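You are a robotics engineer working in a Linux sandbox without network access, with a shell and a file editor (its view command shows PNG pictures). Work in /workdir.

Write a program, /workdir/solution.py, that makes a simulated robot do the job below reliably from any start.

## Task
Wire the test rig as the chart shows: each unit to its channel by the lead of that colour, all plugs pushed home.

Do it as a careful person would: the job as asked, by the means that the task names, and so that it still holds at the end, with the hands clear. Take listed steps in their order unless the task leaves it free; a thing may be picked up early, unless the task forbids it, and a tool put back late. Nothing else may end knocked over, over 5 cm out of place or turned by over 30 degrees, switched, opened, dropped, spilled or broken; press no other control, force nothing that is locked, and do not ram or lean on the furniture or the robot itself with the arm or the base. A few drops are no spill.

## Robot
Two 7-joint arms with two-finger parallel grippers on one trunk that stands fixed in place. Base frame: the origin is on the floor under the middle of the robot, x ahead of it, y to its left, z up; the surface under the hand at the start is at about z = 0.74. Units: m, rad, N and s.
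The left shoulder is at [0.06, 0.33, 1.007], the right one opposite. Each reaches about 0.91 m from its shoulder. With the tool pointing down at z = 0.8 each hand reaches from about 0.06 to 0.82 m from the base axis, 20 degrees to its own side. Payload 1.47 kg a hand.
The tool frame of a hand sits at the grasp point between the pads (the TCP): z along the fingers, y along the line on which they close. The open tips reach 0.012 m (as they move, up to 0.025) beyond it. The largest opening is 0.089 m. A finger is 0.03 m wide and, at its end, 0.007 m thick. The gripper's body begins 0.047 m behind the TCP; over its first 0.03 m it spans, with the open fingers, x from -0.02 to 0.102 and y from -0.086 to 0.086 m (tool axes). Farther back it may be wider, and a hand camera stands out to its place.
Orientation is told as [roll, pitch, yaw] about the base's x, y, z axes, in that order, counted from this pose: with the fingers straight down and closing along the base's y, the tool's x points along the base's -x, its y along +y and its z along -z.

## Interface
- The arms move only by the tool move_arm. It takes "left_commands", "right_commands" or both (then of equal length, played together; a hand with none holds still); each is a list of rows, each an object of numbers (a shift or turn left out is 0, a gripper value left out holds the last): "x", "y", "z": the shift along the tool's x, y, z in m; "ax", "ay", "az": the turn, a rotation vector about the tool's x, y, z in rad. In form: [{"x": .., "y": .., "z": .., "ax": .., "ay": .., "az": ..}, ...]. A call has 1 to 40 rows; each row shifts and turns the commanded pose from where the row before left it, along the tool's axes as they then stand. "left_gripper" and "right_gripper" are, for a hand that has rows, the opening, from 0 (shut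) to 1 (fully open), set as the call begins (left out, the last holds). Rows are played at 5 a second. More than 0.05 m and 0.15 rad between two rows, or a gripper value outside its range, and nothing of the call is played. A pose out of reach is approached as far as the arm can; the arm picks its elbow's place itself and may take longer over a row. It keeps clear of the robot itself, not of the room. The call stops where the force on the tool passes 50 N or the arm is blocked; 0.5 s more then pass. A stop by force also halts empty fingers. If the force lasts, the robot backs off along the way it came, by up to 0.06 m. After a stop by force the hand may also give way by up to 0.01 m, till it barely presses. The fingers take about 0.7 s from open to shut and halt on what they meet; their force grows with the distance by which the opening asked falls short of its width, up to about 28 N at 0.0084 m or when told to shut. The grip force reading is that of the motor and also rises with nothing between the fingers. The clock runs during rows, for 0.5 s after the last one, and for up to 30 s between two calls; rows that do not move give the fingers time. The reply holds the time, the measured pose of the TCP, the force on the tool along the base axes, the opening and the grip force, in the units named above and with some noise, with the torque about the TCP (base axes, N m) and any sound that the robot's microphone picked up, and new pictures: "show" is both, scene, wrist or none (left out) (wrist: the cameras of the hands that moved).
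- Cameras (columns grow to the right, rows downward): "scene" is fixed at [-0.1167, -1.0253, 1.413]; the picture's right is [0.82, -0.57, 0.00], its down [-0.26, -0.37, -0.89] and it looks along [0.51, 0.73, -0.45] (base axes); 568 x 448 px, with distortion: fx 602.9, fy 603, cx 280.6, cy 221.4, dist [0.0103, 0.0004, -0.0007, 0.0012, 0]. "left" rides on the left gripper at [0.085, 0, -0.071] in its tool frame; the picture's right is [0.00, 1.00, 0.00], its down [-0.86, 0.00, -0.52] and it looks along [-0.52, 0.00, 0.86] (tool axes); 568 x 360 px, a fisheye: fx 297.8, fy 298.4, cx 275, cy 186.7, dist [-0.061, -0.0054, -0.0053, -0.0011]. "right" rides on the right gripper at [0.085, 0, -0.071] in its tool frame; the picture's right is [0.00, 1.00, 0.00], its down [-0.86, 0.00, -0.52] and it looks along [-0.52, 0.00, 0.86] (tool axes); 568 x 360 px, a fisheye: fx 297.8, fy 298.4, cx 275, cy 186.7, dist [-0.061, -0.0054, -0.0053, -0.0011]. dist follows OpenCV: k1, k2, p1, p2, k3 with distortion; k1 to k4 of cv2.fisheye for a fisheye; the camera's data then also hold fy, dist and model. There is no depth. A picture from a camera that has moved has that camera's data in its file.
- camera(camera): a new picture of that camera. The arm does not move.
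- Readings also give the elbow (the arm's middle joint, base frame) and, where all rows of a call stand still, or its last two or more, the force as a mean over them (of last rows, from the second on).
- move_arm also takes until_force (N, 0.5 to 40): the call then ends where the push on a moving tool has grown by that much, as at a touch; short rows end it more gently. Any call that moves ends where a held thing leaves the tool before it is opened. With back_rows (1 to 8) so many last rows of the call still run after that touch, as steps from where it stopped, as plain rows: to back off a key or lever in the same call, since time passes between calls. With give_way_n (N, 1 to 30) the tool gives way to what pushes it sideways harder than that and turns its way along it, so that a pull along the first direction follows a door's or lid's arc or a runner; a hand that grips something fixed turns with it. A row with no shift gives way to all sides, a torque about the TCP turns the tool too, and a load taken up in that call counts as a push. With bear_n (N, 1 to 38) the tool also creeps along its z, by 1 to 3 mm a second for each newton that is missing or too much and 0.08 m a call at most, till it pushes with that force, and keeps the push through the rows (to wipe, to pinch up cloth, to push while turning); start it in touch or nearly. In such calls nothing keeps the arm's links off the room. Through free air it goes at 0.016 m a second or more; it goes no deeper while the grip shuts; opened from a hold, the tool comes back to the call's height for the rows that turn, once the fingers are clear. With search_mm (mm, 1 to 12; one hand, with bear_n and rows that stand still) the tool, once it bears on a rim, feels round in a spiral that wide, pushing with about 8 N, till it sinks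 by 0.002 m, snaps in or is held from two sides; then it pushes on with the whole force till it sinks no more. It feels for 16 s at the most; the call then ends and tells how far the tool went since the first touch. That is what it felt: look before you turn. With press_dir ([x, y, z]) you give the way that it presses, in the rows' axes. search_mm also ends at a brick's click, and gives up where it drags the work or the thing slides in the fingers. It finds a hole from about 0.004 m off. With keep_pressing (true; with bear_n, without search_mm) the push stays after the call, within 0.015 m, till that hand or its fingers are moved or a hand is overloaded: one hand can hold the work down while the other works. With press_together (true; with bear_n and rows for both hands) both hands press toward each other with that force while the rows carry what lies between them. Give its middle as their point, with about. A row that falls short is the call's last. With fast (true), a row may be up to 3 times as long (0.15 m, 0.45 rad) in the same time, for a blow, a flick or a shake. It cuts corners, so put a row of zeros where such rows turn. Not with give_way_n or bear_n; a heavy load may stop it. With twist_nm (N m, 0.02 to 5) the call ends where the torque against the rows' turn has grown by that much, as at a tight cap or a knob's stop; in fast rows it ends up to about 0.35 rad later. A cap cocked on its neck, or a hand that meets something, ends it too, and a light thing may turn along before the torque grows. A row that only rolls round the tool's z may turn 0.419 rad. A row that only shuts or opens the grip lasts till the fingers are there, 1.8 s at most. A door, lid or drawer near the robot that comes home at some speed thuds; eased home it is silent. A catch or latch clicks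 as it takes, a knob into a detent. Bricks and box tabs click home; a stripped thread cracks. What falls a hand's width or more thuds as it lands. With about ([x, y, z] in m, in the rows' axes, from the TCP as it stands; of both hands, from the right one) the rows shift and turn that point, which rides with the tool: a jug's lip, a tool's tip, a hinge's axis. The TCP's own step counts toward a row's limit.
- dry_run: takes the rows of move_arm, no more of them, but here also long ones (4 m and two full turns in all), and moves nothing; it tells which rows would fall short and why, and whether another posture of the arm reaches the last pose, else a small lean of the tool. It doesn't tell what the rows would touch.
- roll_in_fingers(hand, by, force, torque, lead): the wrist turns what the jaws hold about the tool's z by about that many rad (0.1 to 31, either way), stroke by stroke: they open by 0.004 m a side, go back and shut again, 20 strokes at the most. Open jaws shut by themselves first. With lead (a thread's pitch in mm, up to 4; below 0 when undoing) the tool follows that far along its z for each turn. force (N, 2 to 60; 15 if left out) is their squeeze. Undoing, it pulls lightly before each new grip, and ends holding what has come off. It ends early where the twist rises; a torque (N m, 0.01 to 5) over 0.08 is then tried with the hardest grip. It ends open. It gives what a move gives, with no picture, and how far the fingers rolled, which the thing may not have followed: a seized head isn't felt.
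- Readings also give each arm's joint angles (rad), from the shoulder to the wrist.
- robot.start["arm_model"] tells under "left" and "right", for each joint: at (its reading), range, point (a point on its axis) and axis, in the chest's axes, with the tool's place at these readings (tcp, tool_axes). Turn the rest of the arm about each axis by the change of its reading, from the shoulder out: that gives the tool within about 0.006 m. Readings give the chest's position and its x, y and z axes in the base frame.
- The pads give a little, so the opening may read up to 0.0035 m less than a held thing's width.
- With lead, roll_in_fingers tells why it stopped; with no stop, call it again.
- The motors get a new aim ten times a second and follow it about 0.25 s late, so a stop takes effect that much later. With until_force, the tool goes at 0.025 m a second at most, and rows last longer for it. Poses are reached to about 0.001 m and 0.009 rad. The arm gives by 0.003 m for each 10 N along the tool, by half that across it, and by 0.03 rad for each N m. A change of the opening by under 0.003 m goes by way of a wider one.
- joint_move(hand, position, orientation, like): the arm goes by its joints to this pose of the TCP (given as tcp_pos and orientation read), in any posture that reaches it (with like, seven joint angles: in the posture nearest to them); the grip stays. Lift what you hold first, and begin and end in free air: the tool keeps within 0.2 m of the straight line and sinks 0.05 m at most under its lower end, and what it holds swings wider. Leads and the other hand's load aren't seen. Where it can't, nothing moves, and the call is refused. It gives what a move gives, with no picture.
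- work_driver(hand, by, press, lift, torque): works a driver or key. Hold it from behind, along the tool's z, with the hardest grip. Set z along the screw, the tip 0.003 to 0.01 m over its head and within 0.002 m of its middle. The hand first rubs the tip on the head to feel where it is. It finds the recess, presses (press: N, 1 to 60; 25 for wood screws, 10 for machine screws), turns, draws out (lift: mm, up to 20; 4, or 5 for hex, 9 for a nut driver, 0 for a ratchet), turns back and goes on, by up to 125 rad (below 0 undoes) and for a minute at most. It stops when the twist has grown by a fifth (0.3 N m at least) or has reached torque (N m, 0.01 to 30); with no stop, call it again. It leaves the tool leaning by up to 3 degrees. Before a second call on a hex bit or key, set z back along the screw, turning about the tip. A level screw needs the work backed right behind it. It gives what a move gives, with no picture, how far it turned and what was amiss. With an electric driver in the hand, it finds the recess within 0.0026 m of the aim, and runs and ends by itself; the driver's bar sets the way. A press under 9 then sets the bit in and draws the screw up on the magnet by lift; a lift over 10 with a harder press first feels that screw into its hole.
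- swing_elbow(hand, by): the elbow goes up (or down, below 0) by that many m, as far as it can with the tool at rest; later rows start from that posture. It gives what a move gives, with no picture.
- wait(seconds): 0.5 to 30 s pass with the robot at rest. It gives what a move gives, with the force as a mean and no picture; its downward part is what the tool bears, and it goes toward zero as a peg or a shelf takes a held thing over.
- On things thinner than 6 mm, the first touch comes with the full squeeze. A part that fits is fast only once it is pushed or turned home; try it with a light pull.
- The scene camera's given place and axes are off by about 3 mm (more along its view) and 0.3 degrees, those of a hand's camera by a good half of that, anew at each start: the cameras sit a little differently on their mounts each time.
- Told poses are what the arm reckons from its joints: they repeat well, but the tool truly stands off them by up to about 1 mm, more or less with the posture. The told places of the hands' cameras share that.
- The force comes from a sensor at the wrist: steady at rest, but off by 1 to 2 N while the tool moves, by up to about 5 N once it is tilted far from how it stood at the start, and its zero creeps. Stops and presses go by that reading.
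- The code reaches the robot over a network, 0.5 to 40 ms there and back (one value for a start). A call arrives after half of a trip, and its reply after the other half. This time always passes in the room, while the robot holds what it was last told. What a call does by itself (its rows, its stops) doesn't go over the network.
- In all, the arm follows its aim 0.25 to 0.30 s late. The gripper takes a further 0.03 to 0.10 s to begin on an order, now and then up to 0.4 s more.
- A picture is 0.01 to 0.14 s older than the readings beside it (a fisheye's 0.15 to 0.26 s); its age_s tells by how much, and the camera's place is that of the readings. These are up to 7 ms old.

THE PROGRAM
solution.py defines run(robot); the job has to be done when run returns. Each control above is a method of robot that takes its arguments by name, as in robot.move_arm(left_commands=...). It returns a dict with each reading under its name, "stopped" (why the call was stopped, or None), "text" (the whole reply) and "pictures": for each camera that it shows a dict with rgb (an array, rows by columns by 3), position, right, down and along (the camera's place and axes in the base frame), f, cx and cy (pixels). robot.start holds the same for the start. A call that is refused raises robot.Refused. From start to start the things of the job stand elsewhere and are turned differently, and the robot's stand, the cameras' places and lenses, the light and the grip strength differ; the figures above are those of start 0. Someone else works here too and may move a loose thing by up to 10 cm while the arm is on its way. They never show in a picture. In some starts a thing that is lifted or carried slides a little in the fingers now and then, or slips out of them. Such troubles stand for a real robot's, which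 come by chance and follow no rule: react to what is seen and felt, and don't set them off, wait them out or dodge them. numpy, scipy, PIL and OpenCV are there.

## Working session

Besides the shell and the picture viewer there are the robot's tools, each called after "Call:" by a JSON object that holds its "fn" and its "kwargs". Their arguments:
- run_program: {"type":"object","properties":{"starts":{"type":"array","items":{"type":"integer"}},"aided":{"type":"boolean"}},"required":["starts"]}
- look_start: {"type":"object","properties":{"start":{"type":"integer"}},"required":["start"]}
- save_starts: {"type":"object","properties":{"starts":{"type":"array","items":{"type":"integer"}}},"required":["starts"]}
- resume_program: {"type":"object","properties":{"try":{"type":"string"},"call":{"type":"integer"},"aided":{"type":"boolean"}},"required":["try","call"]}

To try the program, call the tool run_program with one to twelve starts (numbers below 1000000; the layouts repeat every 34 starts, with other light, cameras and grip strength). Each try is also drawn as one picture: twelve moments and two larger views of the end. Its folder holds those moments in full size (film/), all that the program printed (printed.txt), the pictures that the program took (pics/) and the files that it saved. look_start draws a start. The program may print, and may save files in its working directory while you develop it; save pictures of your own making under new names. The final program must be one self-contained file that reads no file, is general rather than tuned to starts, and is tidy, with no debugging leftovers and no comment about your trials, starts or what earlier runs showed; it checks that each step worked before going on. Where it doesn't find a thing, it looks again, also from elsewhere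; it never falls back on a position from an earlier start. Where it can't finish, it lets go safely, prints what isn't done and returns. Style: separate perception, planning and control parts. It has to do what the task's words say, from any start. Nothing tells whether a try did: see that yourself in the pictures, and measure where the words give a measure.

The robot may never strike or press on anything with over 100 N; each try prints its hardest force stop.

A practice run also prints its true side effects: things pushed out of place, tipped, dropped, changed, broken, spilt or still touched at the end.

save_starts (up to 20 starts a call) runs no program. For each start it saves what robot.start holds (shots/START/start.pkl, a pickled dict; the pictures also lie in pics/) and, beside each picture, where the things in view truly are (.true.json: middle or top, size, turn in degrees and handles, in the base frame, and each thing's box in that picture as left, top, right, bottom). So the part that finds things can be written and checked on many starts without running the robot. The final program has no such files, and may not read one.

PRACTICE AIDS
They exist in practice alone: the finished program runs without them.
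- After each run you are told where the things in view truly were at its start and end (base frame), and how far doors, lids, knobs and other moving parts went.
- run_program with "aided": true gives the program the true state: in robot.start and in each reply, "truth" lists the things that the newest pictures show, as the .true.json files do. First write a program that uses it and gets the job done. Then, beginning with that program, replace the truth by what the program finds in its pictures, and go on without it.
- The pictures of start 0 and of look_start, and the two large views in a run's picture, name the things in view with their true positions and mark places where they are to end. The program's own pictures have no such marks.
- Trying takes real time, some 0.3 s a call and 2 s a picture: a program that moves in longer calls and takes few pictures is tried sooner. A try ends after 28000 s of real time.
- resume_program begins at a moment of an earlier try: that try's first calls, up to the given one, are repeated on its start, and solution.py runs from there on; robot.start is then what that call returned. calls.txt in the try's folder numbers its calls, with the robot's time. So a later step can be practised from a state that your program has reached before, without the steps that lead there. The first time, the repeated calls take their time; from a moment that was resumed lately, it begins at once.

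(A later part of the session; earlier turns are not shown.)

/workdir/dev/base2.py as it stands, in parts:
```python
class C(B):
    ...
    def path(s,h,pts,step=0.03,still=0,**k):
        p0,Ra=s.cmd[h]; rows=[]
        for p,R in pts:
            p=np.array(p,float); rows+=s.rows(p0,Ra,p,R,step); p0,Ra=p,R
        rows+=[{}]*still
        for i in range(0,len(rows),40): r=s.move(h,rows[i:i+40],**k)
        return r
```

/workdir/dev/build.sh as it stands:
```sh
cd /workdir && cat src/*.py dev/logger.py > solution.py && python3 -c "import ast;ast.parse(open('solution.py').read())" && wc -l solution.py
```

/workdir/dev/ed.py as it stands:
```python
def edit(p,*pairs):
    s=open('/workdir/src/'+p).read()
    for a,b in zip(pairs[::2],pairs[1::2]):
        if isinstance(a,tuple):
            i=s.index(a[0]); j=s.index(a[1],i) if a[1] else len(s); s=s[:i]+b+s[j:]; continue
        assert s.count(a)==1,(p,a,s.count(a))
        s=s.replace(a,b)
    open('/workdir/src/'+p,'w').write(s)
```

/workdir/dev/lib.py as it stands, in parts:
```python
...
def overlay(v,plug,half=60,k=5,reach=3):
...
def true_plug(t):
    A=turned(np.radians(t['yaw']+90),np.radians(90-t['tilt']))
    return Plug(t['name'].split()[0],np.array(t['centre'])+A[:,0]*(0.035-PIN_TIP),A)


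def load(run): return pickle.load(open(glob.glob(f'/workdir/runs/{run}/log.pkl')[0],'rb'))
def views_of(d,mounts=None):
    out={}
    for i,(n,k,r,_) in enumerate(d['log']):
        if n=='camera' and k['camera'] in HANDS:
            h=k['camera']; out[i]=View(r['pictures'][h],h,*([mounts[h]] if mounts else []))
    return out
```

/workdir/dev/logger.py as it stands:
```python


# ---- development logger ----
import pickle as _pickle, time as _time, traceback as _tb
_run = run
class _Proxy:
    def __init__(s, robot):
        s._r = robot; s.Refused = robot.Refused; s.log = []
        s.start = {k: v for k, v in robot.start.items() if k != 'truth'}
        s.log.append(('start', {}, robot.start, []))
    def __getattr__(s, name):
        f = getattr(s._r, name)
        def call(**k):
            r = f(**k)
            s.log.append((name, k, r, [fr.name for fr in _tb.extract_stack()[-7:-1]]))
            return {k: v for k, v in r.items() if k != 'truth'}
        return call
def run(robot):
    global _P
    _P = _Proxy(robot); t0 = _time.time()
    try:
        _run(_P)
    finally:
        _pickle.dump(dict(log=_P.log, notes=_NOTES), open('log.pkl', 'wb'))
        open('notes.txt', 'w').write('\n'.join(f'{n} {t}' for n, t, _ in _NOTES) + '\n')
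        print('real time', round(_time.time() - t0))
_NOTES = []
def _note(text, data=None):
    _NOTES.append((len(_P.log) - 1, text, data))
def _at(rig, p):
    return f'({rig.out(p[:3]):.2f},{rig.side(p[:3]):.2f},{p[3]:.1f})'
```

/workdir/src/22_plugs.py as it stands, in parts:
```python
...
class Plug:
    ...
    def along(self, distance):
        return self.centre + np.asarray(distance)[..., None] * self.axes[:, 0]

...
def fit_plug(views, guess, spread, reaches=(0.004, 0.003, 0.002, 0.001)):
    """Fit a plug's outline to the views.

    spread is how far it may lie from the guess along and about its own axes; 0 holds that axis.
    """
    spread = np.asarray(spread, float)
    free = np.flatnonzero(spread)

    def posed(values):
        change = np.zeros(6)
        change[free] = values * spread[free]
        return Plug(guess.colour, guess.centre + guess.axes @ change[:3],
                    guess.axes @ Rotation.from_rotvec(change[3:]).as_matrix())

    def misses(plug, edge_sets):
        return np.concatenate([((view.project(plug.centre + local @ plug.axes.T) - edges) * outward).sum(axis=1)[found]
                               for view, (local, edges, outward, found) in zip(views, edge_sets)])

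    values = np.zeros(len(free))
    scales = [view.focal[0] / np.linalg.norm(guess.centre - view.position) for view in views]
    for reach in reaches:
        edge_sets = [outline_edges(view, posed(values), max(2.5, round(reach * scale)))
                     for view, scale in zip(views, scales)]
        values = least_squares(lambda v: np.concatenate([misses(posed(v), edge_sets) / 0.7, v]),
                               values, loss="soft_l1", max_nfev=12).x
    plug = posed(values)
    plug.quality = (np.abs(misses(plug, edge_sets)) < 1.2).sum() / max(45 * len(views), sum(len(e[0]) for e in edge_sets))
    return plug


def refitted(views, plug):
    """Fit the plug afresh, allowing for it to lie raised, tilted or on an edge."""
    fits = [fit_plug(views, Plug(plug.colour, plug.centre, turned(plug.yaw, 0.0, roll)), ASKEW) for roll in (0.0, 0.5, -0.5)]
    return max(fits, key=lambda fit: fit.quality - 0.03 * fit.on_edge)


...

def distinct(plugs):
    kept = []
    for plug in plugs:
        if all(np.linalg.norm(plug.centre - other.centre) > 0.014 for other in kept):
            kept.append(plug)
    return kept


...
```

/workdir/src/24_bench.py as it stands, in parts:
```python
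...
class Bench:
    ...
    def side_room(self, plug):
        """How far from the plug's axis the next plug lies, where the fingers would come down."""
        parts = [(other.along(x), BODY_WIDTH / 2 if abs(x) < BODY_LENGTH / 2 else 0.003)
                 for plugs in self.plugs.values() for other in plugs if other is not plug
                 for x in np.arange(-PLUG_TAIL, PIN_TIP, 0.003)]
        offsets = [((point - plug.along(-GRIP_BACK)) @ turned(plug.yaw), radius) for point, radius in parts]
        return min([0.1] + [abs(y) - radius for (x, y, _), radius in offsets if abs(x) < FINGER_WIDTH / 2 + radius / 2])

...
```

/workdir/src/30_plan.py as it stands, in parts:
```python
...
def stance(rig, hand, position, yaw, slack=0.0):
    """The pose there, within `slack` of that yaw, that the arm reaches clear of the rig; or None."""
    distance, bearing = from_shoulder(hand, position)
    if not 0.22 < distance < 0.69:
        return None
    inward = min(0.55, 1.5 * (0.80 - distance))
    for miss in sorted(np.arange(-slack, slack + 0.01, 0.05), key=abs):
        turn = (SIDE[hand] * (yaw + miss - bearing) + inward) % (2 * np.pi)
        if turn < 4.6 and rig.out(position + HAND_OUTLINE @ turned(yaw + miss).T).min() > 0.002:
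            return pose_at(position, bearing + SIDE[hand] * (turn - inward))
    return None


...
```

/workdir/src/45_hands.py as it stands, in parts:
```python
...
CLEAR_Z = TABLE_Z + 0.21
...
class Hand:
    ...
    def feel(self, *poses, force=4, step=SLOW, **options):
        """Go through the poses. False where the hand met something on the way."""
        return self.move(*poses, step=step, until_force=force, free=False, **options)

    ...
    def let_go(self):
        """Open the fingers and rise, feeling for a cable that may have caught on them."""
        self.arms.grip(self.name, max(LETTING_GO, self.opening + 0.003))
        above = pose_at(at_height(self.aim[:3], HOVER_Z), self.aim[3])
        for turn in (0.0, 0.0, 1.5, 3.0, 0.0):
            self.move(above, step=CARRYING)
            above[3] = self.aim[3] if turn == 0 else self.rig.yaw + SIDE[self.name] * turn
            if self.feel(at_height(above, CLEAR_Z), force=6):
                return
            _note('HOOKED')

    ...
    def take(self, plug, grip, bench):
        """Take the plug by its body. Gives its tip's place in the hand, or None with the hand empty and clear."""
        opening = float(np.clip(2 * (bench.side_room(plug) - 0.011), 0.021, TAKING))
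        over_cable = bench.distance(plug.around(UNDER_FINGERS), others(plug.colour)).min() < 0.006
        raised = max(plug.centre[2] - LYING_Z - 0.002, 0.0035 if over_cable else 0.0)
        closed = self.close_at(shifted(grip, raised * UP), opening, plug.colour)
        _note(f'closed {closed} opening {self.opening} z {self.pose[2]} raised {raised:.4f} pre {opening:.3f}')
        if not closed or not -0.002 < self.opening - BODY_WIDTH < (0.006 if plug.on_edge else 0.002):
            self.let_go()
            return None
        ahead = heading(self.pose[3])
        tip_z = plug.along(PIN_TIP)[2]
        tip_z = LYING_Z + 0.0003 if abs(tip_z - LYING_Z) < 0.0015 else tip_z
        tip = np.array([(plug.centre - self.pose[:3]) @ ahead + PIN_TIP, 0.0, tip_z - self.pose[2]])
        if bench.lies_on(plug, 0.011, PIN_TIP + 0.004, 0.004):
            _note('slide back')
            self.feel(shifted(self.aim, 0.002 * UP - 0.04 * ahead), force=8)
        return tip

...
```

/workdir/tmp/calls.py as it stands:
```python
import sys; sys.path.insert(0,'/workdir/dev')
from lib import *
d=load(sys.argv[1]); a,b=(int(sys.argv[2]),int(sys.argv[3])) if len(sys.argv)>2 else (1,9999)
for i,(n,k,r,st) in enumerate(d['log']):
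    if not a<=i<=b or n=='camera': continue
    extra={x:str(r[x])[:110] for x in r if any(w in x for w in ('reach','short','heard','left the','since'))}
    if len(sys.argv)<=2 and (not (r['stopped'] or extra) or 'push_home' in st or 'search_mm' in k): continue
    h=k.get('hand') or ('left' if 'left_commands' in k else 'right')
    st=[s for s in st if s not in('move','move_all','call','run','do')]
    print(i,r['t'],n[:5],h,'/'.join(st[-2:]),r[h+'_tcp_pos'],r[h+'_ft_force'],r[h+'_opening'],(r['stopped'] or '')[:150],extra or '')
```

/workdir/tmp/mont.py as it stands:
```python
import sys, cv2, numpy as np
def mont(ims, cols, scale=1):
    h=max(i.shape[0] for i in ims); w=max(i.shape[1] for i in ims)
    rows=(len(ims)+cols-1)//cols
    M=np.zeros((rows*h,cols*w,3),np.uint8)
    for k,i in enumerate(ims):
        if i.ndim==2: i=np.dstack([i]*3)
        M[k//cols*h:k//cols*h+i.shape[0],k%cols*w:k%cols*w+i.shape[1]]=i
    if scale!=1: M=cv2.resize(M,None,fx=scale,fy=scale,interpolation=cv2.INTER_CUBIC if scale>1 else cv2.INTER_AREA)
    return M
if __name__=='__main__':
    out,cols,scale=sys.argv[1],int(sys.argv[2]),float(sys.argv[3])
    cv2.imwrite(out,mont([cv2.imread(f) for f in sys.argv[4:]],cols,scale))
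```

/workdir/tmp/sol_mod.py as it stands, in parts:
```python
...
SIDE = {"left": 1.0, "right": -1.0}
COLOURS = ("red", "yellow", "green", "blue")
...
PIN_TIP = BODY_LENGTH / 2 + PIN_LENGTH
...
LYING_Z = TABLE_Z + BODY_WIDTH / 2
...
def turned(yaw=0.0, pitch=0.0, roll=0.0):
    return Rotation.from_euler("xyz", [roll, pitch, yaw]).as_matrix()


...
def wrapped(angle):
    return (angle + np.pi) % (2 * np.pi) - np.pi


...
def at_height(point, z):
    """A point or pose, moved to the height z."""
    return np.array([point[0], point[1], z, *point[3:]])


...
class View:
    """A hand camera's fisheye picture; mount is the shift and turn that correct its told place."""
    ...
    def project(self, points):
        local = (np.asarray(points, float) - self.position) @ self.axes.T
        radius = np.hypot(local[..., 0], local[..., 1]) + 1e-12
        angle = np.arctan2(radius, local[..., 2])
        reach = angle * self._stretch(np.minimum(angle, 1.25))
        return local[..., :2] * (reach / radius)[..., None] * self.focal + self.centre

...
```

```bash
cd /workdir && python3 - <<'E'
import sys; sys.path.insert(0,'dev')
from ed import edit
edit('24_bench.py',"for other in plugs if other is not plug\n","for other in plugs if apart(other, plug)\n")
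edit('22_plugs.py',"""def distinct(plugs):
    kept = []
    for plug in plugs:
        if all(np.linalg.norm(plug.centre - other.centre) > 0.014 for other in kept):
""","""def apart(plug, other):
    \"\"\"Whether two sightings are of different plugs.\"\"\"
    return plug.colour != other.colour or np.linalg.norm(plug.centre - other.centre) > 0.014


def distinct(plugs):
    kept = []
    for plug in plugs:
        if all(apart(plug, other) for other in kept):
""")
E
cat > tmp/t8.py <<'E'
import sys; sys.path.insert(0,'/workdir/dev')
from lib import *
rows=[]
for run in sorted(glob.glob('/workdir/runs/'+sys.argv[1])):
    d=load(run.split('/')[-1])
    for n,t,x in d['notes']:
        if t.startswith('hover'):
            c,ce,ax=x; p=Plug(c,ce,ax)
            T=d['log'][n][2]['truth']; T=T['things'] if isinstance(T,dict) else T
            P=[true_plug(q) for q in T if q['name']==c+' plug']
            if not P: continue
            q=min(P,key=lambda q:np.linalg.norm(q.centre-ce))
            e=(p.along(PIN_TIP)-q.along(PIN_TIP))@turned(p.yaw)*1e3
            rows.append((*e,(q.along(PIN_TIP)[2]-LYING_Z)*1e3,p.on_edge))
            if abs(e[2])>1.2 or abs(e[0])>2 or p.on_edge: print(run[-8:],n,c,t[:14],e.round(1),'true tip z',round(rows[-1][3],1),'edge',p.on_edge, np.round(np.degrees(wrapped(p.yaw-q.yaw))))
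R=np.array(rows); print(len(R),np.median(R,0),np.percentile(abs(R),[50,90,97],axis=0))
E
python3 tmp/t8.py '013_*'; grep -c MISSING runs/013_*/notes.txt; grep HOOKED runs/013_*/notes.txt
```

```text
_start11 93 red hover q 0.97 r [-1.1  1.5  4.1] true tip z -0.5 edge False 0.0
_start11 115 blue hover q 0.99 r [-0.4  0.4  1.7] true tip z -0.5 edge False 0.0
_start11 188 green hover q 0.99 r [-0.5  0.2  2.4] true tip z -0.5 edge False 0.0
_start11 232 yellow hover q 0.96 r [-1.   0.4  3.6] true tip z -0.5 edge False 1.0
_start11 262 yellow hover q 0.89 r [-0.5 -0.2  2.7] true tip z -0.1 edge False 1.0
_start11 292 yellow hover q 0.90 r [-0.2 -0.1  2.6] true tip z -0.5 edge False 1.0
_start11 347 yellow hover q 0.93 r [-1.3 -0.2  3.9] true tip z -0.5 edge False 0.0
_start11 423 yellow hover q 0.93 r [-1.   1.8  3.4] true tip z -4.6 edge False 2.0
_start11 465 yellow hover q 0.86 r [-0.7 -2.3  3.6] true tip z -0.5 edge False 0.0
_start11 502 yellow hover q 0.90 r [-0.1  3.7  1.7] true tip z -4.4 edge True 6.0
_start11 521 red hover q 0.96 r [-1.4  1.6  3.8] true tip z -0.5 edge False 1.0
_start19 163 yellow hover q 0.98 r [-1.7  1.1  4.6] true tip z -0.5 edge False 0.0
_start19 186 blue hover q 0.98 r [-0.6  0.8  3.2] true tip z -0.5 edge False 1.0
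_start19 208 blue hover q 0.99 r [-1.  -0.5  2.1] true tip z -0.5 edge False 0.0
_start19 230 blue hover q 0.98 r [ 0.  -0.6  1.6] true tip z -0.5 edge False -0.0
_start19 252 blue hover q 0.99 r [-0.5 -0.6  1.4] true tip z -0.5 edge False -0.0
_start19 274 blue hover q 0.99 r [-0.4  0.9  2.6] true tip z -0.5 edge False 1.0
_start19 297 yellow hover q 0.91 r [-0.3  0.5  3.9] true tip z -0.5 edge False 1.0
_start19 319 yellow hover q 0.90 r [-1.2  2.   2.2] true tip z -0.1 edge False 1.0
_start19 341 yellow hover q 0.86 r [-0.9  1.9  5. ] true tip z -0.5 edge False 1.0
_start19 365 yellow hover q 0.91 r [0.5 2.  3.3] true tip z -4.0 edge False 2.0
_start19 389 yellow hover q 0.87 r [0.9 1.8 2. ] true tip z -4.0 edge False 3.0
_start19 449 yellow hover q 0.91 r [-0.4  1.8  3.6] true tip z -3.2 edge False 1.0
_start19 488 yellow hover q 0.95 r [-1.   1.4  4.8] true tip z -0.5 edge False 1.0
_start19 511 blue hover q 0.98 r [-0.5  0.8  3.2] true tip z -0.5 edge False 0.0
_start23 26 green hover q 0.99 r [-0.5 -0.4  1.6] true tip z -0.5 edge False -0.0
_start23 73 red hover q 0.97 r [-0.5 -0.7  3.5] true tip z -0.5 edge False -0.0
_start23 99 blue hover q 0.97 r [0.1 0.1 1.5] true tip z -0.5 edge False 1.0
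_start23 125 blue hover q 0.99 r [-0.9 -0.5  2.8] true tip z -0.5 edge False 0.0
_start23 151 blue hover q 0.97 r [-0.7 -0.6  1.7] true tip z -0.5 edge False 0.0
_start23 183 blue hover q 0.99 r [-0.5  0.   2.1] true tip z -0.5 edge False 0.0
_start23 215 blue hover q 0.99 r [-1.5 -0.4  3.4] true tip z -0.5 edge False -0.0
_start23 241 blue hover q 0.98 r [-1.4 -0.6  3.1] true tip z -0.5 edge False 0.0
_start23 274 blue hover q 0.99 r [-1.3 -0.2  1.8] true tip z -0.5 edge False -1.0
_start23 328 blue hover q 0.98 r [-1.  -0.4  2.1] true tip z -0.5 edge False 0.0
_start23 360 blue hover q 0.99 r [-1.4 -1.3  1.9] true tip z -0.5 edge False -0.0
_start23 394 blue hover q 0.98 r [-1.4  0.3  1.9] true tip z -0.5 edge False -0.0
_start23 430 blue hover q 0.98 r [-1.2 -0.2  2.4] true tip z -0.5 edge False -0.0
_start23 462 blue hover q 0.98 r [-0.8 -0.3  2.3] true tip z -0.5 edge False -0.0
_start23 492 blue hover q 1.00 r [-1.9  0.7  3.3] true tip z -0.5 edge False -0.0
_start23 526 blue hover q 0.99 r [-1.5  1.5  2.7] true tip z -0.5 edge False 1.0
_start23 581 yellow hover q 0.93 r [-1.5 -0.8 -1.3] true tip z -0.5 edge False -1.0
_start23 735 yellow hover q 0.83 r [-0.9  0.8  3.9] true tip z -0.5 edge False 0.0
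_start28 48 yellow hover q 0.92 r [-1.3  1.   4.5] true tip z -0.5 edge False 1.0
_start28 71 red hover q 0.98 r [-1.7  1.1  3.6] true tip z -0.7 edge False 1.0
_start28 100 yellow hover q 0.92 r [-1.2  1.2  4.4] true tip z -0.5 edge False 1.0
_start28 134 yellow hover q 0.92 r [-0.2  0.9  3.9] true tip z -0.5 edge False 1.0
_start28 187 yellow hover q 0.88 r [0.9 0.4 2.5] true tip z -0.5 edge False 1.0
_start28 257 yellow hover q 0.90 r [-1.9  0.2  5. ] true tip z -0.5 edge False 1.0
_start28 271 yellow hover q 0.97 r [-1.2  0.1  4.5] true tip z -0.5 edge False 0.0
_start28 317 yellow hover q 0.87 r [69.7 -0.6  3.9] true tip z -0.5 edge False -178.0
_start28 384 yellow hover q 0.88 r [69.4  0.2  2.2] true tip z 1.5 edge True -180.0
_start28 432 yellow hover q 0.81 r [70.  -1.   2.8] true tip z 5.6 edge False -179.0
_start28 520 yellow hover q 0.92 r [68.6 -0.5  4.5] true tip z -0.5 edge False 180.0
_start28 552 yellow hover q 0.84 r [69.8 -0.2  1.9] true tip z 0.5 edge False -180.0
_start28 580 yellow hover q 0.88 r [69.1 -0.6  3.9] true tip z -0.5 edge False 179.0
_start28 613 yellow hover q 0.88 r [68.6  0.5  3. ] true tip z 0.5 edge False 179.0
_start28 699 yellow hover q 0.84 r [69.1  0.3  4.3] true tip z -0.5 edge False 178.0
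_start28 733 yellow hover q 0.83 r [68.8  0.2  4.3] true tip z -0.5 edge False 179.0
_start30 69 yellow hover q 0.94 r [0.  0.8 2.7] true tip z -0.5 edge False 1.0
_start30 91 yellow hover q 0.96 r [-0.4 -0.6  2.6] true tip z -0.5 edge False 0.0
_start30 113 yellow hover q 0.97 r [-1.3  0.1  2.5] true tip z -0.5 edge False 1.0
_start30 136 blue hover q 0.99 r [-1.6  0.1  2.3] true tip z -0.5 edge False 0.0
_start30 158 blue hover q 0.99 r [-2.3  0.9  2.7] true tip z -0.5 edge False 1.0
_start30 180 blue hover q 0.97 r [-1.7  0.7  2.7] true tip z -0.5 edge False 1.0
_start30 202 blue hover q 0.99 r [-1.7  0.9  1.5] true tip z -0.5 edge False 1.0
_start30 224 blue hover q 0.99 r [-1.3  2.3  3. ] true tip z -0.5 edge False 1.0
_start30 247 yellow hover q 0.87 r [-0.4  1.   4. ] true tip z -0.5 edge False 2.0
_start30 271 blue hover q 0.99 r [-1.6  2.2  1.9] true tip z -0.5 edge False 1.0
_start30 293 blue hover q 0.99 r [-1.1  2.5  3. ] true tip z -0.5 edge False 1.0
_start30 316 yellow hover q 0.86 r [0.1 0.9 3. ] true tip z -0.1 edge False 1.0
_start30 338 blue hover q 0.98 r [ 0.2 -0.7  1.2] true tip z -0.5 edge False 0.0
_start30 360 blue hover q 0.99 r [-0.7 -0.2  1.5] true tip z -0.5 edge False 0.0
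_start30 382 blue hover q 0.99 r [-0.3 -0.8  1.4] true tip z -0.5 edge False -0.0
_start30 404 blue hover q 0.97 r [-0.4  0.2  1.5] true tip z -0.5 edge False 0.0
_start30 426 blue hover q 0.96 r [-0.7 -0.1  1.6] true tip z -0.1 edge False 1.0
_start30 471 blue hover q 0.98 r [34.3 34.   1. ] true tip z -1.9 edge False 89.0
_start33 25 yellow hover q 0.94 r [-0.9  1.8  4.3] true tip z -0.5 edge False 1.0
_start33 47 yellow hover q 0.91 r [-0.4  0.8  4.3] true tip z -0.5 edge False 1.0
_start33 69 blue hover q 0.97 r [-0.1  0.8  2.1] true tip z -0.5 edge False 0.0
_start33 91 blue hover q 0.98 r [-0.6  0.4  1.5] true tip z -0.5 edge False 0.0
_start33 113 blue hover q 0.98 r [-0.4  0.9  2.5] true tip z -0.5 edge False 1.0
_start33 135 blue hover q 0.99 r [-0.   0.2  1.4] true tip z -0.5 edge False 0.0
_start33 157 blue hover q 0.98 r [-0.9 -1.5  3.7] true tip z -0.5 edge False -1.0
_start33 181 blue hover q 0.96 r [0.2 0.2 2.2] true tip z -0.5 edge False 0.0
_start33 228 blue hover q 1.00 r [-1.4  0.2  2. ] true tip z -0.5 edge False -0.0
_start33 250 blue hover q 0.98 r [-1.1 -0.2  2.2] true tip z -0.5 edge False -0.0
_start33 273 blue hover q 0.97 r [-0.1  0.8  1.3] true tip z -0.5 edge False 0.0
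_start33 311 blue hover q 0.96 r [1.2 0.9 1.4] true tip z -0.5 edge False 1.0
_start33 335 blue hover q 0.97 r [0.6 0.9 1.8] true tip z -0.5 edge False 0.0
_start33 359 blue hover q 0.97 r [-0.1  0.1  2.3] true tip z -0.5 edge False -1.0
_start33 393 blue hover q 0.94 r [-0.9  1.2  2.3] true tip z -0.5 edge False 1.0
_start33 429 blue hover q 0.98 r [-0.6  1.4  3. ] true tip z -0.5 edge False 1.0
_start33 451 blue hover q 0.97 r [-1.4  0.8  1. ] true tip z 3.5 edge True 1.0
_start33 473 blue hover q 0.98 r [69.1 -0.1  1.8] true tip z 1.5 edge False -179.0
_start33 495 blue hover q 0.98 r [68.8  0.3  2.1] true tip z -0.5 edge False -180.0
_start33 517 blue hover q 0.97 r [68.6 -2.   1.1] true tip z 0.5 edge False -176.0
3_start5 70 green hover q 0.98 r [-0.3  0.1  1.6] true tip z -0.5 edge False 1.0
3_start5 115 yellow hover q 0.88 r [-0.1  0.7  2.5] true tip z -0.1 edge False 1.0
3_start5 137 yellow hover q 0.94 r [-0.5  0.9  3.5] true tip z -0.5 edge False 1.0
3_start5 159 yellow hover q 0.94 r [-1.1  0.9  4.6] true tip z -0.5 edge False 1.0
3_start5 181 blue hover q 0.99 r [-0.8  0.4  2.4] true tip z -0.5 edge False 0.0
3_start5 203 blue hover q 0.99 r [-0.5  1.   1.5] true tip z -4.6 edge False 2.0
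3_start5 264 green hover q 0.99 r [-0.7  0.1  2.4] true tip z -0.5 edge False -0.0
3_start5 272 green hover q 0.99 r [ 0.1 -0.6  2.7] true tip z -0.5 edge False -1.0
3_start5 294 green hover q 0.99 r [-0.1 -0.8  2.8] true tip z -0.5 edge False -0.0
3_start5 316 green hover q 0.99 r [ 0.3 -0.6  2.3] true tip z -0.5 edge False -1.0
3_start5 338 green hover q 0.99 r [-0.1 -1.3  2.6] true tip z -0.5 edge False -1.0
3_start5 360 green hover q 0.99 r [-0.4 -0.9  2.1] true tip z -0.5 edge False -1.0
3_start5 478 green hover q 0.99 r [-0.2 -0.3  2.1] true tip z -0.5 edge False -0.0
3_start5 515 green hover q 0.99 r [-0.1  0.5  1.8] true tip z -0.5 edge False 0.0
3_start5 538 yellow hover q 0.90 r [0.2 0.8 3.8] true tip z -0.5 edge False 2.0
3_start5 561 green hover q 0.98 r [ 0.5 -0.6  2.1] true tip z -0.5 edge False -1.0
3_start9 74 green hover q 0.99 r [-0.7  0.8  3. ] true tip z -0.5 edge False 0.0
3_start9 101 green hover q 0.98 r [-0.2  0.   1.8] true tip z -0.5 edge False -0.0
3_start9 208 yellow hover q 0.93 r [-1.   1.6  4.2] true tip z -0.5 edge False 1.0
3_start9 246 yellow hover q 0.94 r [-1.4  1.5  4.9] true tip z -0.5 edge False 1.0
3_start9 284 yellow hover q 0.90 r [-0.5  1.7  4. ] true tip z -0.5 edge False 1.0
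3_start9 316 yellow hover q 0.91 r [-1.2  2.3  3.5] true tip z -0.5 edge False 1.0
3_start9 350 yellow hover q 0.92 r [-0.3  1.   3.9] true tip z -0.5 edge False 0.0
3_start9 392 yellow hover q 0.96 r [-1.1  1.2  4.7] true tip z -0.5 edge False 0.0
3_start9 425 blue hover q 0.97 r [0.1 0.3 1.8] true tip z -0.5 edge False 1.0
3_start9 463 blue hover q 0.97 r [-0.3  0.6  1.4] true tip z -0.5 edge False 0.0
3_start9 533 blue hover q 0.98 r [-0.7 -0.   1.7] true tip z -0.5 edge False 0.0
3_start9 571 blue hover q 0.98 r [-1.3 -0.   2.9] true tip z -0.5 edge False 1.0
3_start9 604 yellow hover q 0.90 r [-0.2  0.5  2.8] true tip z -0.5 edge False 1.0
3_start9 640 blue hover q 0.99 r [-1.1  0.6  1.5] true tip z -0.5 edge False -1.0
3_start9 698 blue hover q 0.99 r [-1.1  0.5  2.9] true tip z -0.5 edge False -0.0
3_start9 733 blue hover q 0.98 r [-0.9  0.8  2.3] true tip z -0.5 edge False -0.0
159 [-0.5172  0.3273  2.25   -0.5     0.    ] [[ 0.7058  0.5899  2.25    0.5     0.    ]
 [ 1.7665  1.6404  4.1006  0.5443  0.    ]
 [69.0841  2.2758  4.6263  4.0787  0.    ]]
runs/013_start11/notes.txt:0
runs/013_start19/notes.txt:2
runs/013_start23/notes.txt:68
runs/013_start28/notes.txt:75
runs/013_start30/notes.txt:6
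runs/013_start33/notes.txt:2
runs/013_start5/notes.txt:11
runs/013_start9/notes.txt:86
runs/013_start23/notes.txt:716 HOOKED
runs/013_start23/notes.txt:718 HOOKED
runs/013_start23/notes.txt:720 HOOKED
runs/013_start23/notes.txt:722 HOOKED
runs/013_start23/notes.txt:724 HOOKED
```

```bash
cd /workdir && grep -n "apart" src/*.py && cat > tmp/t9.py <<'E'
import sys; sys.path.insert(0,'/workdir/dev')
from lib import *
ims=[]
for run,idx in (('013_start28',(317,520,699)),('013_start33',(473,495)),('013_start30',(471,)),('013_start19',(163,341))):
    d=load(run); o,y,m=[x for n,t,x in d['notes'] if t=='rig'][0]; V=views_of(d,m)
    for n,t,x in d['notes']:
        if t.startswith('hover') and n in idx:
            p=Plug(*x); ims.append(overlay(V[n],p,half=70,k=3))
            T=d['log'][n][2]['truth']; T=T['things'] if isinstance(T,dict) else T
            q=min([q for q in T if q['name']==x[0]+' plug'],key=lambda q:np.linalg.norm(np.array(q['centre'])-p.centre))
            print(run,n,'fit yaw',round(np.degrees(p.yaw)),p.centre,{k:q[k] for k in ('centre','yaw','tilt')})
cv2.imwrite('tmp/a.png',mont(ims,4))
E
python3 tmp/t9.py
```

```text
src/22_plugs.py:201:def apart(plug, other):
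src/22_plugs.py:209:        if all(apart(plug, other) for other in kept):
src/24_bench.py:41:                 for plugs in self.plugs.values() for other in plugs if apart(other, plug)
013_start28 317 fit yaw -34 [ 0.3217 -0.1204  0.7485] {'centre': [0.329, -0.126, 0.747], 'yaw': 54.0, 'tilt': 90}
013_start28 520 fit yaw -127 [ 0.3577 -0.0043  0.7495] {'centre': [0.352, -0.013, 0.747], 'yaw': -37.0, 'tilt': 90}
013_start28 699 fit yaw -77 [0.4062 0.0053 0.7483] {'centre': [0.409, -0.004, 0.747], 'yaw': 15.0, 'tilt': 90}
013_start33 473 fit yaw 121 [0.4017 0.2063 0.7497] {'centre': [0.397, 0.215, 0.749], 'yaw': -150.0, 'tilt': 90}
013_start33 495 fit yaw 130 [0.4181 0.1659 0.7485] {'centre': [0.412, 0.174, 0.747], 'yaw': -140.0, 'tilt': 90}
013_start30 471 fit yaw -6 [ 0.3217 -0.095   0.7486] {'centre': [0.331, -0.095, 0.748], 'yaw': 175.0, 'tilt': 86}
013_start19 163 fit yaw 28 [ 0.354  -0.097   0.7498] {'centre': [0.364, -0.093, 0.747], 'yaw': -62.0, 'tilt': 90}
013_start19 341 fit yaw -93 [ 0.3589 -0.0033  0.7483] {'centre': [0.357, -0.013, 0.747], 'yaw': 176.0, 'tilt': 90}
```

View /workdir/tmp/a.png

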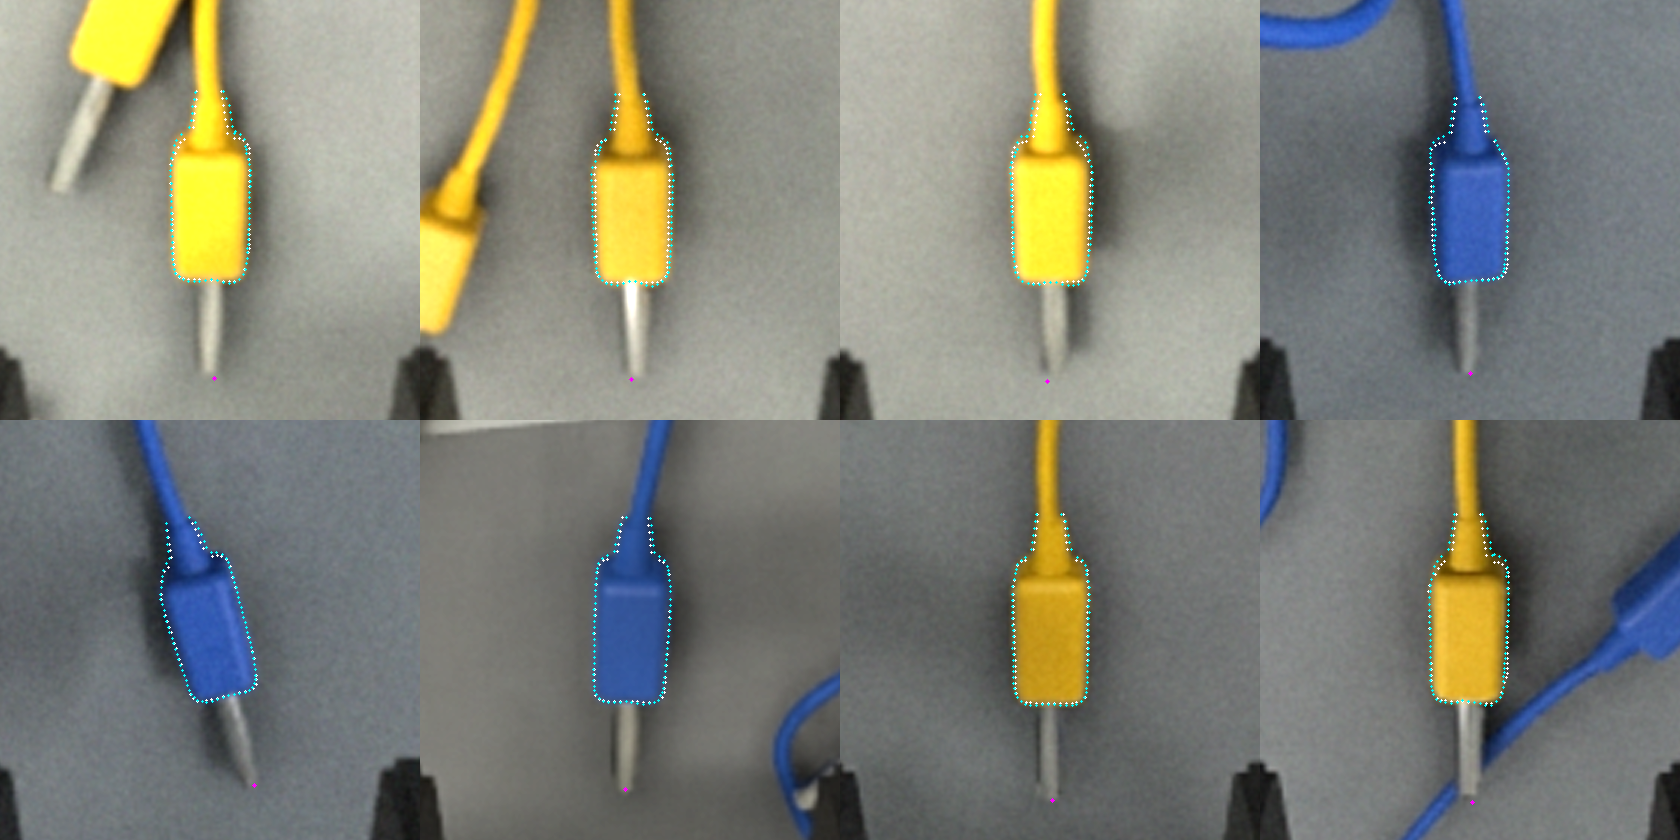

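```bash
cd /workdir && cat > tmp/mk.py <<'E'
import sys; sys.path.insert(0,'/workdir/dev')
from lib import *
out=[]
for run in sorted(glob.glob('/workdir/runs/'+sys.argv[1])):
    d=load(run.split('/')[-1]); o,y,m=[x for n,t,x in d['notes'] if t=='rig'][0]
    for n,t,x in d['notes']:
        if t.startswith('hover'):
            c,ce,ax=x
            T=d['log'][n][2]['truth']; T=T['things'] if isinstance(T,dict) else T
            P=[q for q in T if q['name']==c+' plug']
            if not P: continue
            q=min(P,key=lambda q:np.linalg.norm(np.array(q['centre'])-ce))
            idx=[i for i in range(n+1) if d['log'][i][0]=='camera'][-2:]
            h=d['log'][n][1]['camera']
            out.append((run[-8:],n,[d['log'][i][2]['pictures'][h] for i in idx],h,m[h],x,q))
pickle.dump(out,open(sys.argv[2],'wb')); print(len(out))
E
python3 tmp/mk.py '013_*' tmp/hov.pkl
python3 - <<'E'
import sys; sys.path.insert(0,'/workdir/dev')
from ed import edit
edit('22_plugs.py',
"""    spread is how far it may lie from the guess along and about its own axes; 0 holds that axis.
""","""    spread is how far it may lie from the guess along and about its own axes; 0 holds that axis.
    The last unknown is the width in pixels by which the colour bleeds over the outline.
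""",
"change[free] = values * spread[free]","change[free] = values[:-1] * spread[free]",
"""    def misses(plug, edge_sets):
        return np.concatenate([((view.project(plug.centre + local @ plug.axes.T) - edges) * outward).sum(axis=1)[found]
                               for view, (local, edges, outward, found) in zip(views, edge_sets)])

    values = np.zeros(len(free))
""","""    def misses(values, edge_sets):
        plug = posed(values)
        return np.concatenate([((view.project(plug.centre + local @ plug.axes.T) - edges) * outward).sum(axis=1)[found]
                               for view, (local, edges, outward, found) in zip(views, edge_sets)]) + 0.5 * values[-1]

    values = np.zeros(len(free) + 1)
""",
"misses(posed(v), edge_sets) / 0.7","misses(v, edge_sets) / 0.7",
"np.abs(misses(plug, edge_sets))","np.abs(misses(values, edge_sets))")
E
cat > tmp/t10.py <<'E'
import sys; sys.path.insert(0,'/workdir/dev')
from lib import *
rows=[]
for run,n,pics,h,m,x,q in pickle.load(open('tmp/hov.pkl','rb'))[::2]:
    V=[View(p,h,m) for p in pics]; p=Plug(*x); p=refitted(V,Plug(p.colour,at_height(p.centre,q['centre'][2]+0.001),p.axes))
    e=(p.along(0.009)-q['centre'])@turned(p.yaw)*1e3
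    rows.append((*e,(p.along(PIN_TIP)[2]-LYING_Z)*1e3,np.degrees(p.axes[2,0]),p.quality,COLOURS.index(p.colour),q['tilt'],q['centre'][2]))
R=np.array(rows); flat=(R[:,7]==90)&(R[:,8]<0.7485)
np.set_printoptions(precision=2)
for c in range(4):
    r=R[flat&(R[:,6]==c)][:,:6]; print(COLOURS[c],len(r),np.median(r,0),r.std(0))
print(R[~flat])
E
time python3 tmp/t10.py
```

```text
159
red 1 [-0.   -0.93  0.8   0.49  0.32  0.99] [0. 0. 0. 0. 0. 0.]
yellow 16 [-0.3  -0.28  0.54  0.04 -0.01  0.99] [0.47 0.5  0.68 0.96 0.73 0.  ]
green 15 [-0.24 -0.14  0.4   0.15  0.39  0.99] [0.43 0.49 0.59 0.76 0.41 0.01]
blue 31 [-0.39 -0.17  0.52  0.27  0.41  0.99] [0.71 0.62 0.64 0.84 0.55 0.01]
[[ -1.43   0.36  -0.85  -0.97  -1.     0.99   2.    89.     0.75]
 [ -0.18  -1.36  -1.81  -2.35  -1.7    0.99   1.    89.     0.75]
 [ -1.12   0.18  -0.43  -5.29 -10.41   1.     1.    80.     0.75]
 [ -0.57   0.24   0.1   -4.32 -12.96   1.     1.    77.     0.75]
 [  0.08   0.42  -0.36  -3.98  -8.38   0.99   2.    80.     0.75]
 [ -0.81   0.76  -0.5   -0.89  -1.46   0.99   1.    89.     0.75]
 [  0.32   0.47   0.22  -3.85  -9.11   0.99   1.    81.     0.75]
 [ -0.19   0.39   0.24  -3.48  -6.92   1.     1.    84.     0.75]
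 [ -0.51  -0.05  -0.65  -1.44  -2.12   0.79   2.    88.     0.75]
 [  0.34  -0.54  -1.17  -1.8   -1.86   1.     2.    89.     0.75]
 [ -1.26   0.01   0.61   0.3   -1.32   0.99   0.    88.     0.75]
 [ -0.47   0.04  -0.34   0.5   -1.08   0.97   1.    90.     0.75]
 [ -0.4   -0.8   -0.94  -0.25   0.32   0.97   3.    89.     0.75]
 [ -0.16  -1.12  -0.31  -2.22  -3.94   0.99   3.    86.     0.75]
 [ -1.31   0.25  -1.01   2.99   0.82   1.     3.    90.     0.75]
 [  0.15  -0.59  -1.    -1.5   -1.64   0.99   1.    89.     0.75]
 [ -0.76   0.    -0.07  -3.36  -7.85   0.99   3.    80.     0.75]]
real	0m14.621s
user	0m14.603s
sys	0m0.260s
```

```bash
cd /workdir && grep -n "values\[-1\]" src/22_plugs.py | head -2; for s in 9 23 28; do grep -m1 -A4 MISSING runs/013_start$s/notes.txt | cut -c1-260; done; python3 tmp/calls.py 013_start23 708 726 | cut -c1-230; grep -E '^(70[0-9]|71[0-9]) ' runs/013_start23/notes.txt | cut -c1-150
```

```text
134:                               for view, (local, edges, outward, found) in zip(views, edge_sets)]) + 0.5 * values[-1]
66 MISSING
69 bench {'red': [(0.074, 0.332, -0.4), (0.106, 0.258, -0.4)], 'yellow': [(0.094, 0.001, 0.1), (0.1, 0.081, 0.1)], 'green': [(0.163, -0.266, 0.27), (0.174, -0.229, 0.81)], 'blue': [(0.103, 0.121, -0.04), (0.107, 0.041, -0.07)]}
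69 MOVE ybrg right green (0.17,-0.27,0.3) -> (0.22,-0.34,0.0)
74 hover q 0.99 room -0.007 free False
78 MISSING
66 MISSING
69 bench {'red': [(0.092, 0.188, 0.58), (0.136, 0.253, 0.63)], 'yellow': [(0.154, -0.171, 1.09), (0.244, -0.175, 1.25)], 'green': [(0.177, -0.299, -1.8), (0.167, -0.274, 0.82)], 'blue': [(0.095, 0.047, -0.01), (0.095, 0.128, -0.09)]}
69 MOVE byrg left red (0.10,0.18,0.6) -> (0.23,0.25,-0.0)
73 hover q 0.97 room -0.007 free False
77 MISSING
89 MISSING
91 MISSING
93 MISSING
96 bench {'red': [(0.119, 0.252, 2.0), (0.146, 0.19, -1.33)], 'yellow': [(0.202, -0.035, 0.16), (0.135, -0.106, 0.2)], 'green': [(0.196, -0.268, -0.04), (0.204, -0.213, 0.26)], 'blue': [(0.131, 0.183, -0.95), (0.174, 0.132, -0.92)]}
96 MOVE ybrg right yellow (0.21,-0.04,0.2) -> 4
708 1213.3 move_ left tug/close_at [0.2616, -0.2723, 0.7916] [0.7, 0.3, -0.5] 0.018  
709 1215.1 move_ left close_at/feel [0.2614, -0.2725, 0.766] [0.6, 0.4, 0.2] 0.018  
710 1216.0 move_ left close_at/grip [0.2614, -0.2725, 0.7659] [1.2, 0.2, -0.3] 0.0036  
712 1219.2 move_ left tug/feel [0.2331, -0.293, 0.7867] [0.5, 0.4, -0.7] 0.0036  {'left hand out of reach, approached as far as the arm can': "row 13 (row 13: the arm would meet the robot's body; short by 0.004 m and 0.0 rad)"}
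713 1220.1 move_ left tug/feel [0.233, -0.2931, 0.7841] [0.6, 0.3, -0.8] 0.0036  {'left hand out of reach, approached as far as the arm can': "row 2 (row 2: the arm would meet the robot's body; short by 0.004 m and 0.0 rad)"}
714 1221.2 move_ left let_go/grip [0.2331, -0.2931, 0.7841] [0.9, 0.2, -0.3] 0.0284  
715 1222.6 move_ left tug/let_go [0.2329, -0.2931, 0.8577] [0.9, 0.1, -0.7] 0.0284  
716 1224.9 move_ left let_go/feel [0.2331, -0.293, 0.8966] [0.8, 0.2, -0.3] 0.0284  {'left hand out of reach, approached as far as the arm can': 'row 9 (row 9: the arm would meet the other arm; short by 0.005 m and 0.0 rad)'}
717 1226.0 move_ left tug/let_go [0.234, -0.2933, 0.8446] [0.8, 0.1, -0.2] 0.0284  
718 1228.9 move_ left let_go/feel [0.2337, -0.2929, 0.8962] [0.9, 0.2, -0.4] 0.0284  {'left hand out of reach, approached as far as the arm can': 'row 12 (row 12: the arm would meet the other arm; short by 0.005 m and 0.0 rad)'}
719 1230.1 move_ left tug/let_go [0.2329, -0.293, 0.8447] [1.0, 0.3, -0.1] 0.0284  
720 1230.8 move_ left let_go/feel [0.2326, -0.2929, 0.8457] [0.9, 0.2, -0.3] 0.0284  {'left hand out of reach, approached as far as the arm can': 'row 1 (row 1: the arm would meet the other arm; short by 0.004 m and 0.052 rad)'}
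721 1231.5 move_ left tug/let_go [0.2326, -0.2929, 0.8458] [0.8, 0.1, -0.3] 0.0284  {'left hand out of reach, approached as far as the arm can': 'row 1 (row 1: the arm would meet the other arm; short by 0.0 m and 0.122 rad)'}
722 1232.2 move_ left let_go/feel [0.2326, -0.2929, 0.8457] [0.9, 0.1, -0.4] 0.0284  {'left hand out of reach, approached as far as the arm can': 'row 1 (row 1: the arm would meet the other arm; short by 0.005 m and 0.122 rad)'}
723 1233.0 move_ left tug/let_go [0.2326, -0.2929, 0.8457] [0.9, 0.1, -0.4] 0.0284  {'left hand out of reach, approached as far as the arm can': 'row 1 (row 1: the arm would meet the other arm; short by 0.0 m and 0.122 rad)'}
724 1235.7 move_ left let_go/feel [0.2328, -0.2933, 0.8953] [1.0, 0.3, -0.2] 0.0284  {'left hand out of reach, approached as far as the arm can': 'row 11 (row 11: the arm would meet the other arm; short by 0.005 m and 0.0 rad)'}
725 1236.4 move_ left make_move/tug [0.2329, -0.2933, 0.8951] [1.0, 0.2, -0.3] 0.0284  {'left hand out of reach, approached as far as the arm can': 'row 1 (row 1: the arm would meet the other arm; short by 0.027 m and 0.0 rad)'}
726 1238.8 joint left look_over/unwind [0.3867, 0.0086, 1.0502] [0.8, 0.4, 0.0] 0.0284  
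702 MISSING
705 bench {'red': [(0.138, 0.258, -0.21), (0.164, 0.198, -0.33)], 'yellow': [(0.095, -0.159, 1.85), (0.098, -0.209, 1.12)], 'green': [(0.111, -0.325, 
705 MOVE ybrg left TUG (0.25,-0.28,0.0) -> (0.30,-0.33,0.0)
711 tug caught True 0.0036
712 tug dragged False None
716 HOOKED
718 HOOKED
```

```bash
cd /workdir && python3 - <<'E'
import sys; sys.path.insert(0,'/workdir/dev')
from ed import edit
edit('30_plan.py',"    if not 0.22 < distance < 0.69:\n","    if not 0.22 < distance < 0.69 or -SIDE[hand] * position[1] > position[0] - 0.18:\n")
edit('45_hands.py',"            if self.feel(at_height(above, CLEAR_Z), force=6):\n","            if self.feel(at_height(above, CLEAR_Z), force=6) or not self.arms.reading[\"stopped\"]:\n")
edit('45_hands.py',"tip_z = LYING_Z + 0.0003 if abs(tip_z - LYING_Z) < 0.0015 else tip_z","tip_z = LYING_Z + 0.0003 if abs(tip_z - LYING_Z) < 0.002 else tip_z")
E
sh dev/build.sh
```

```text
1409 solution.py
```

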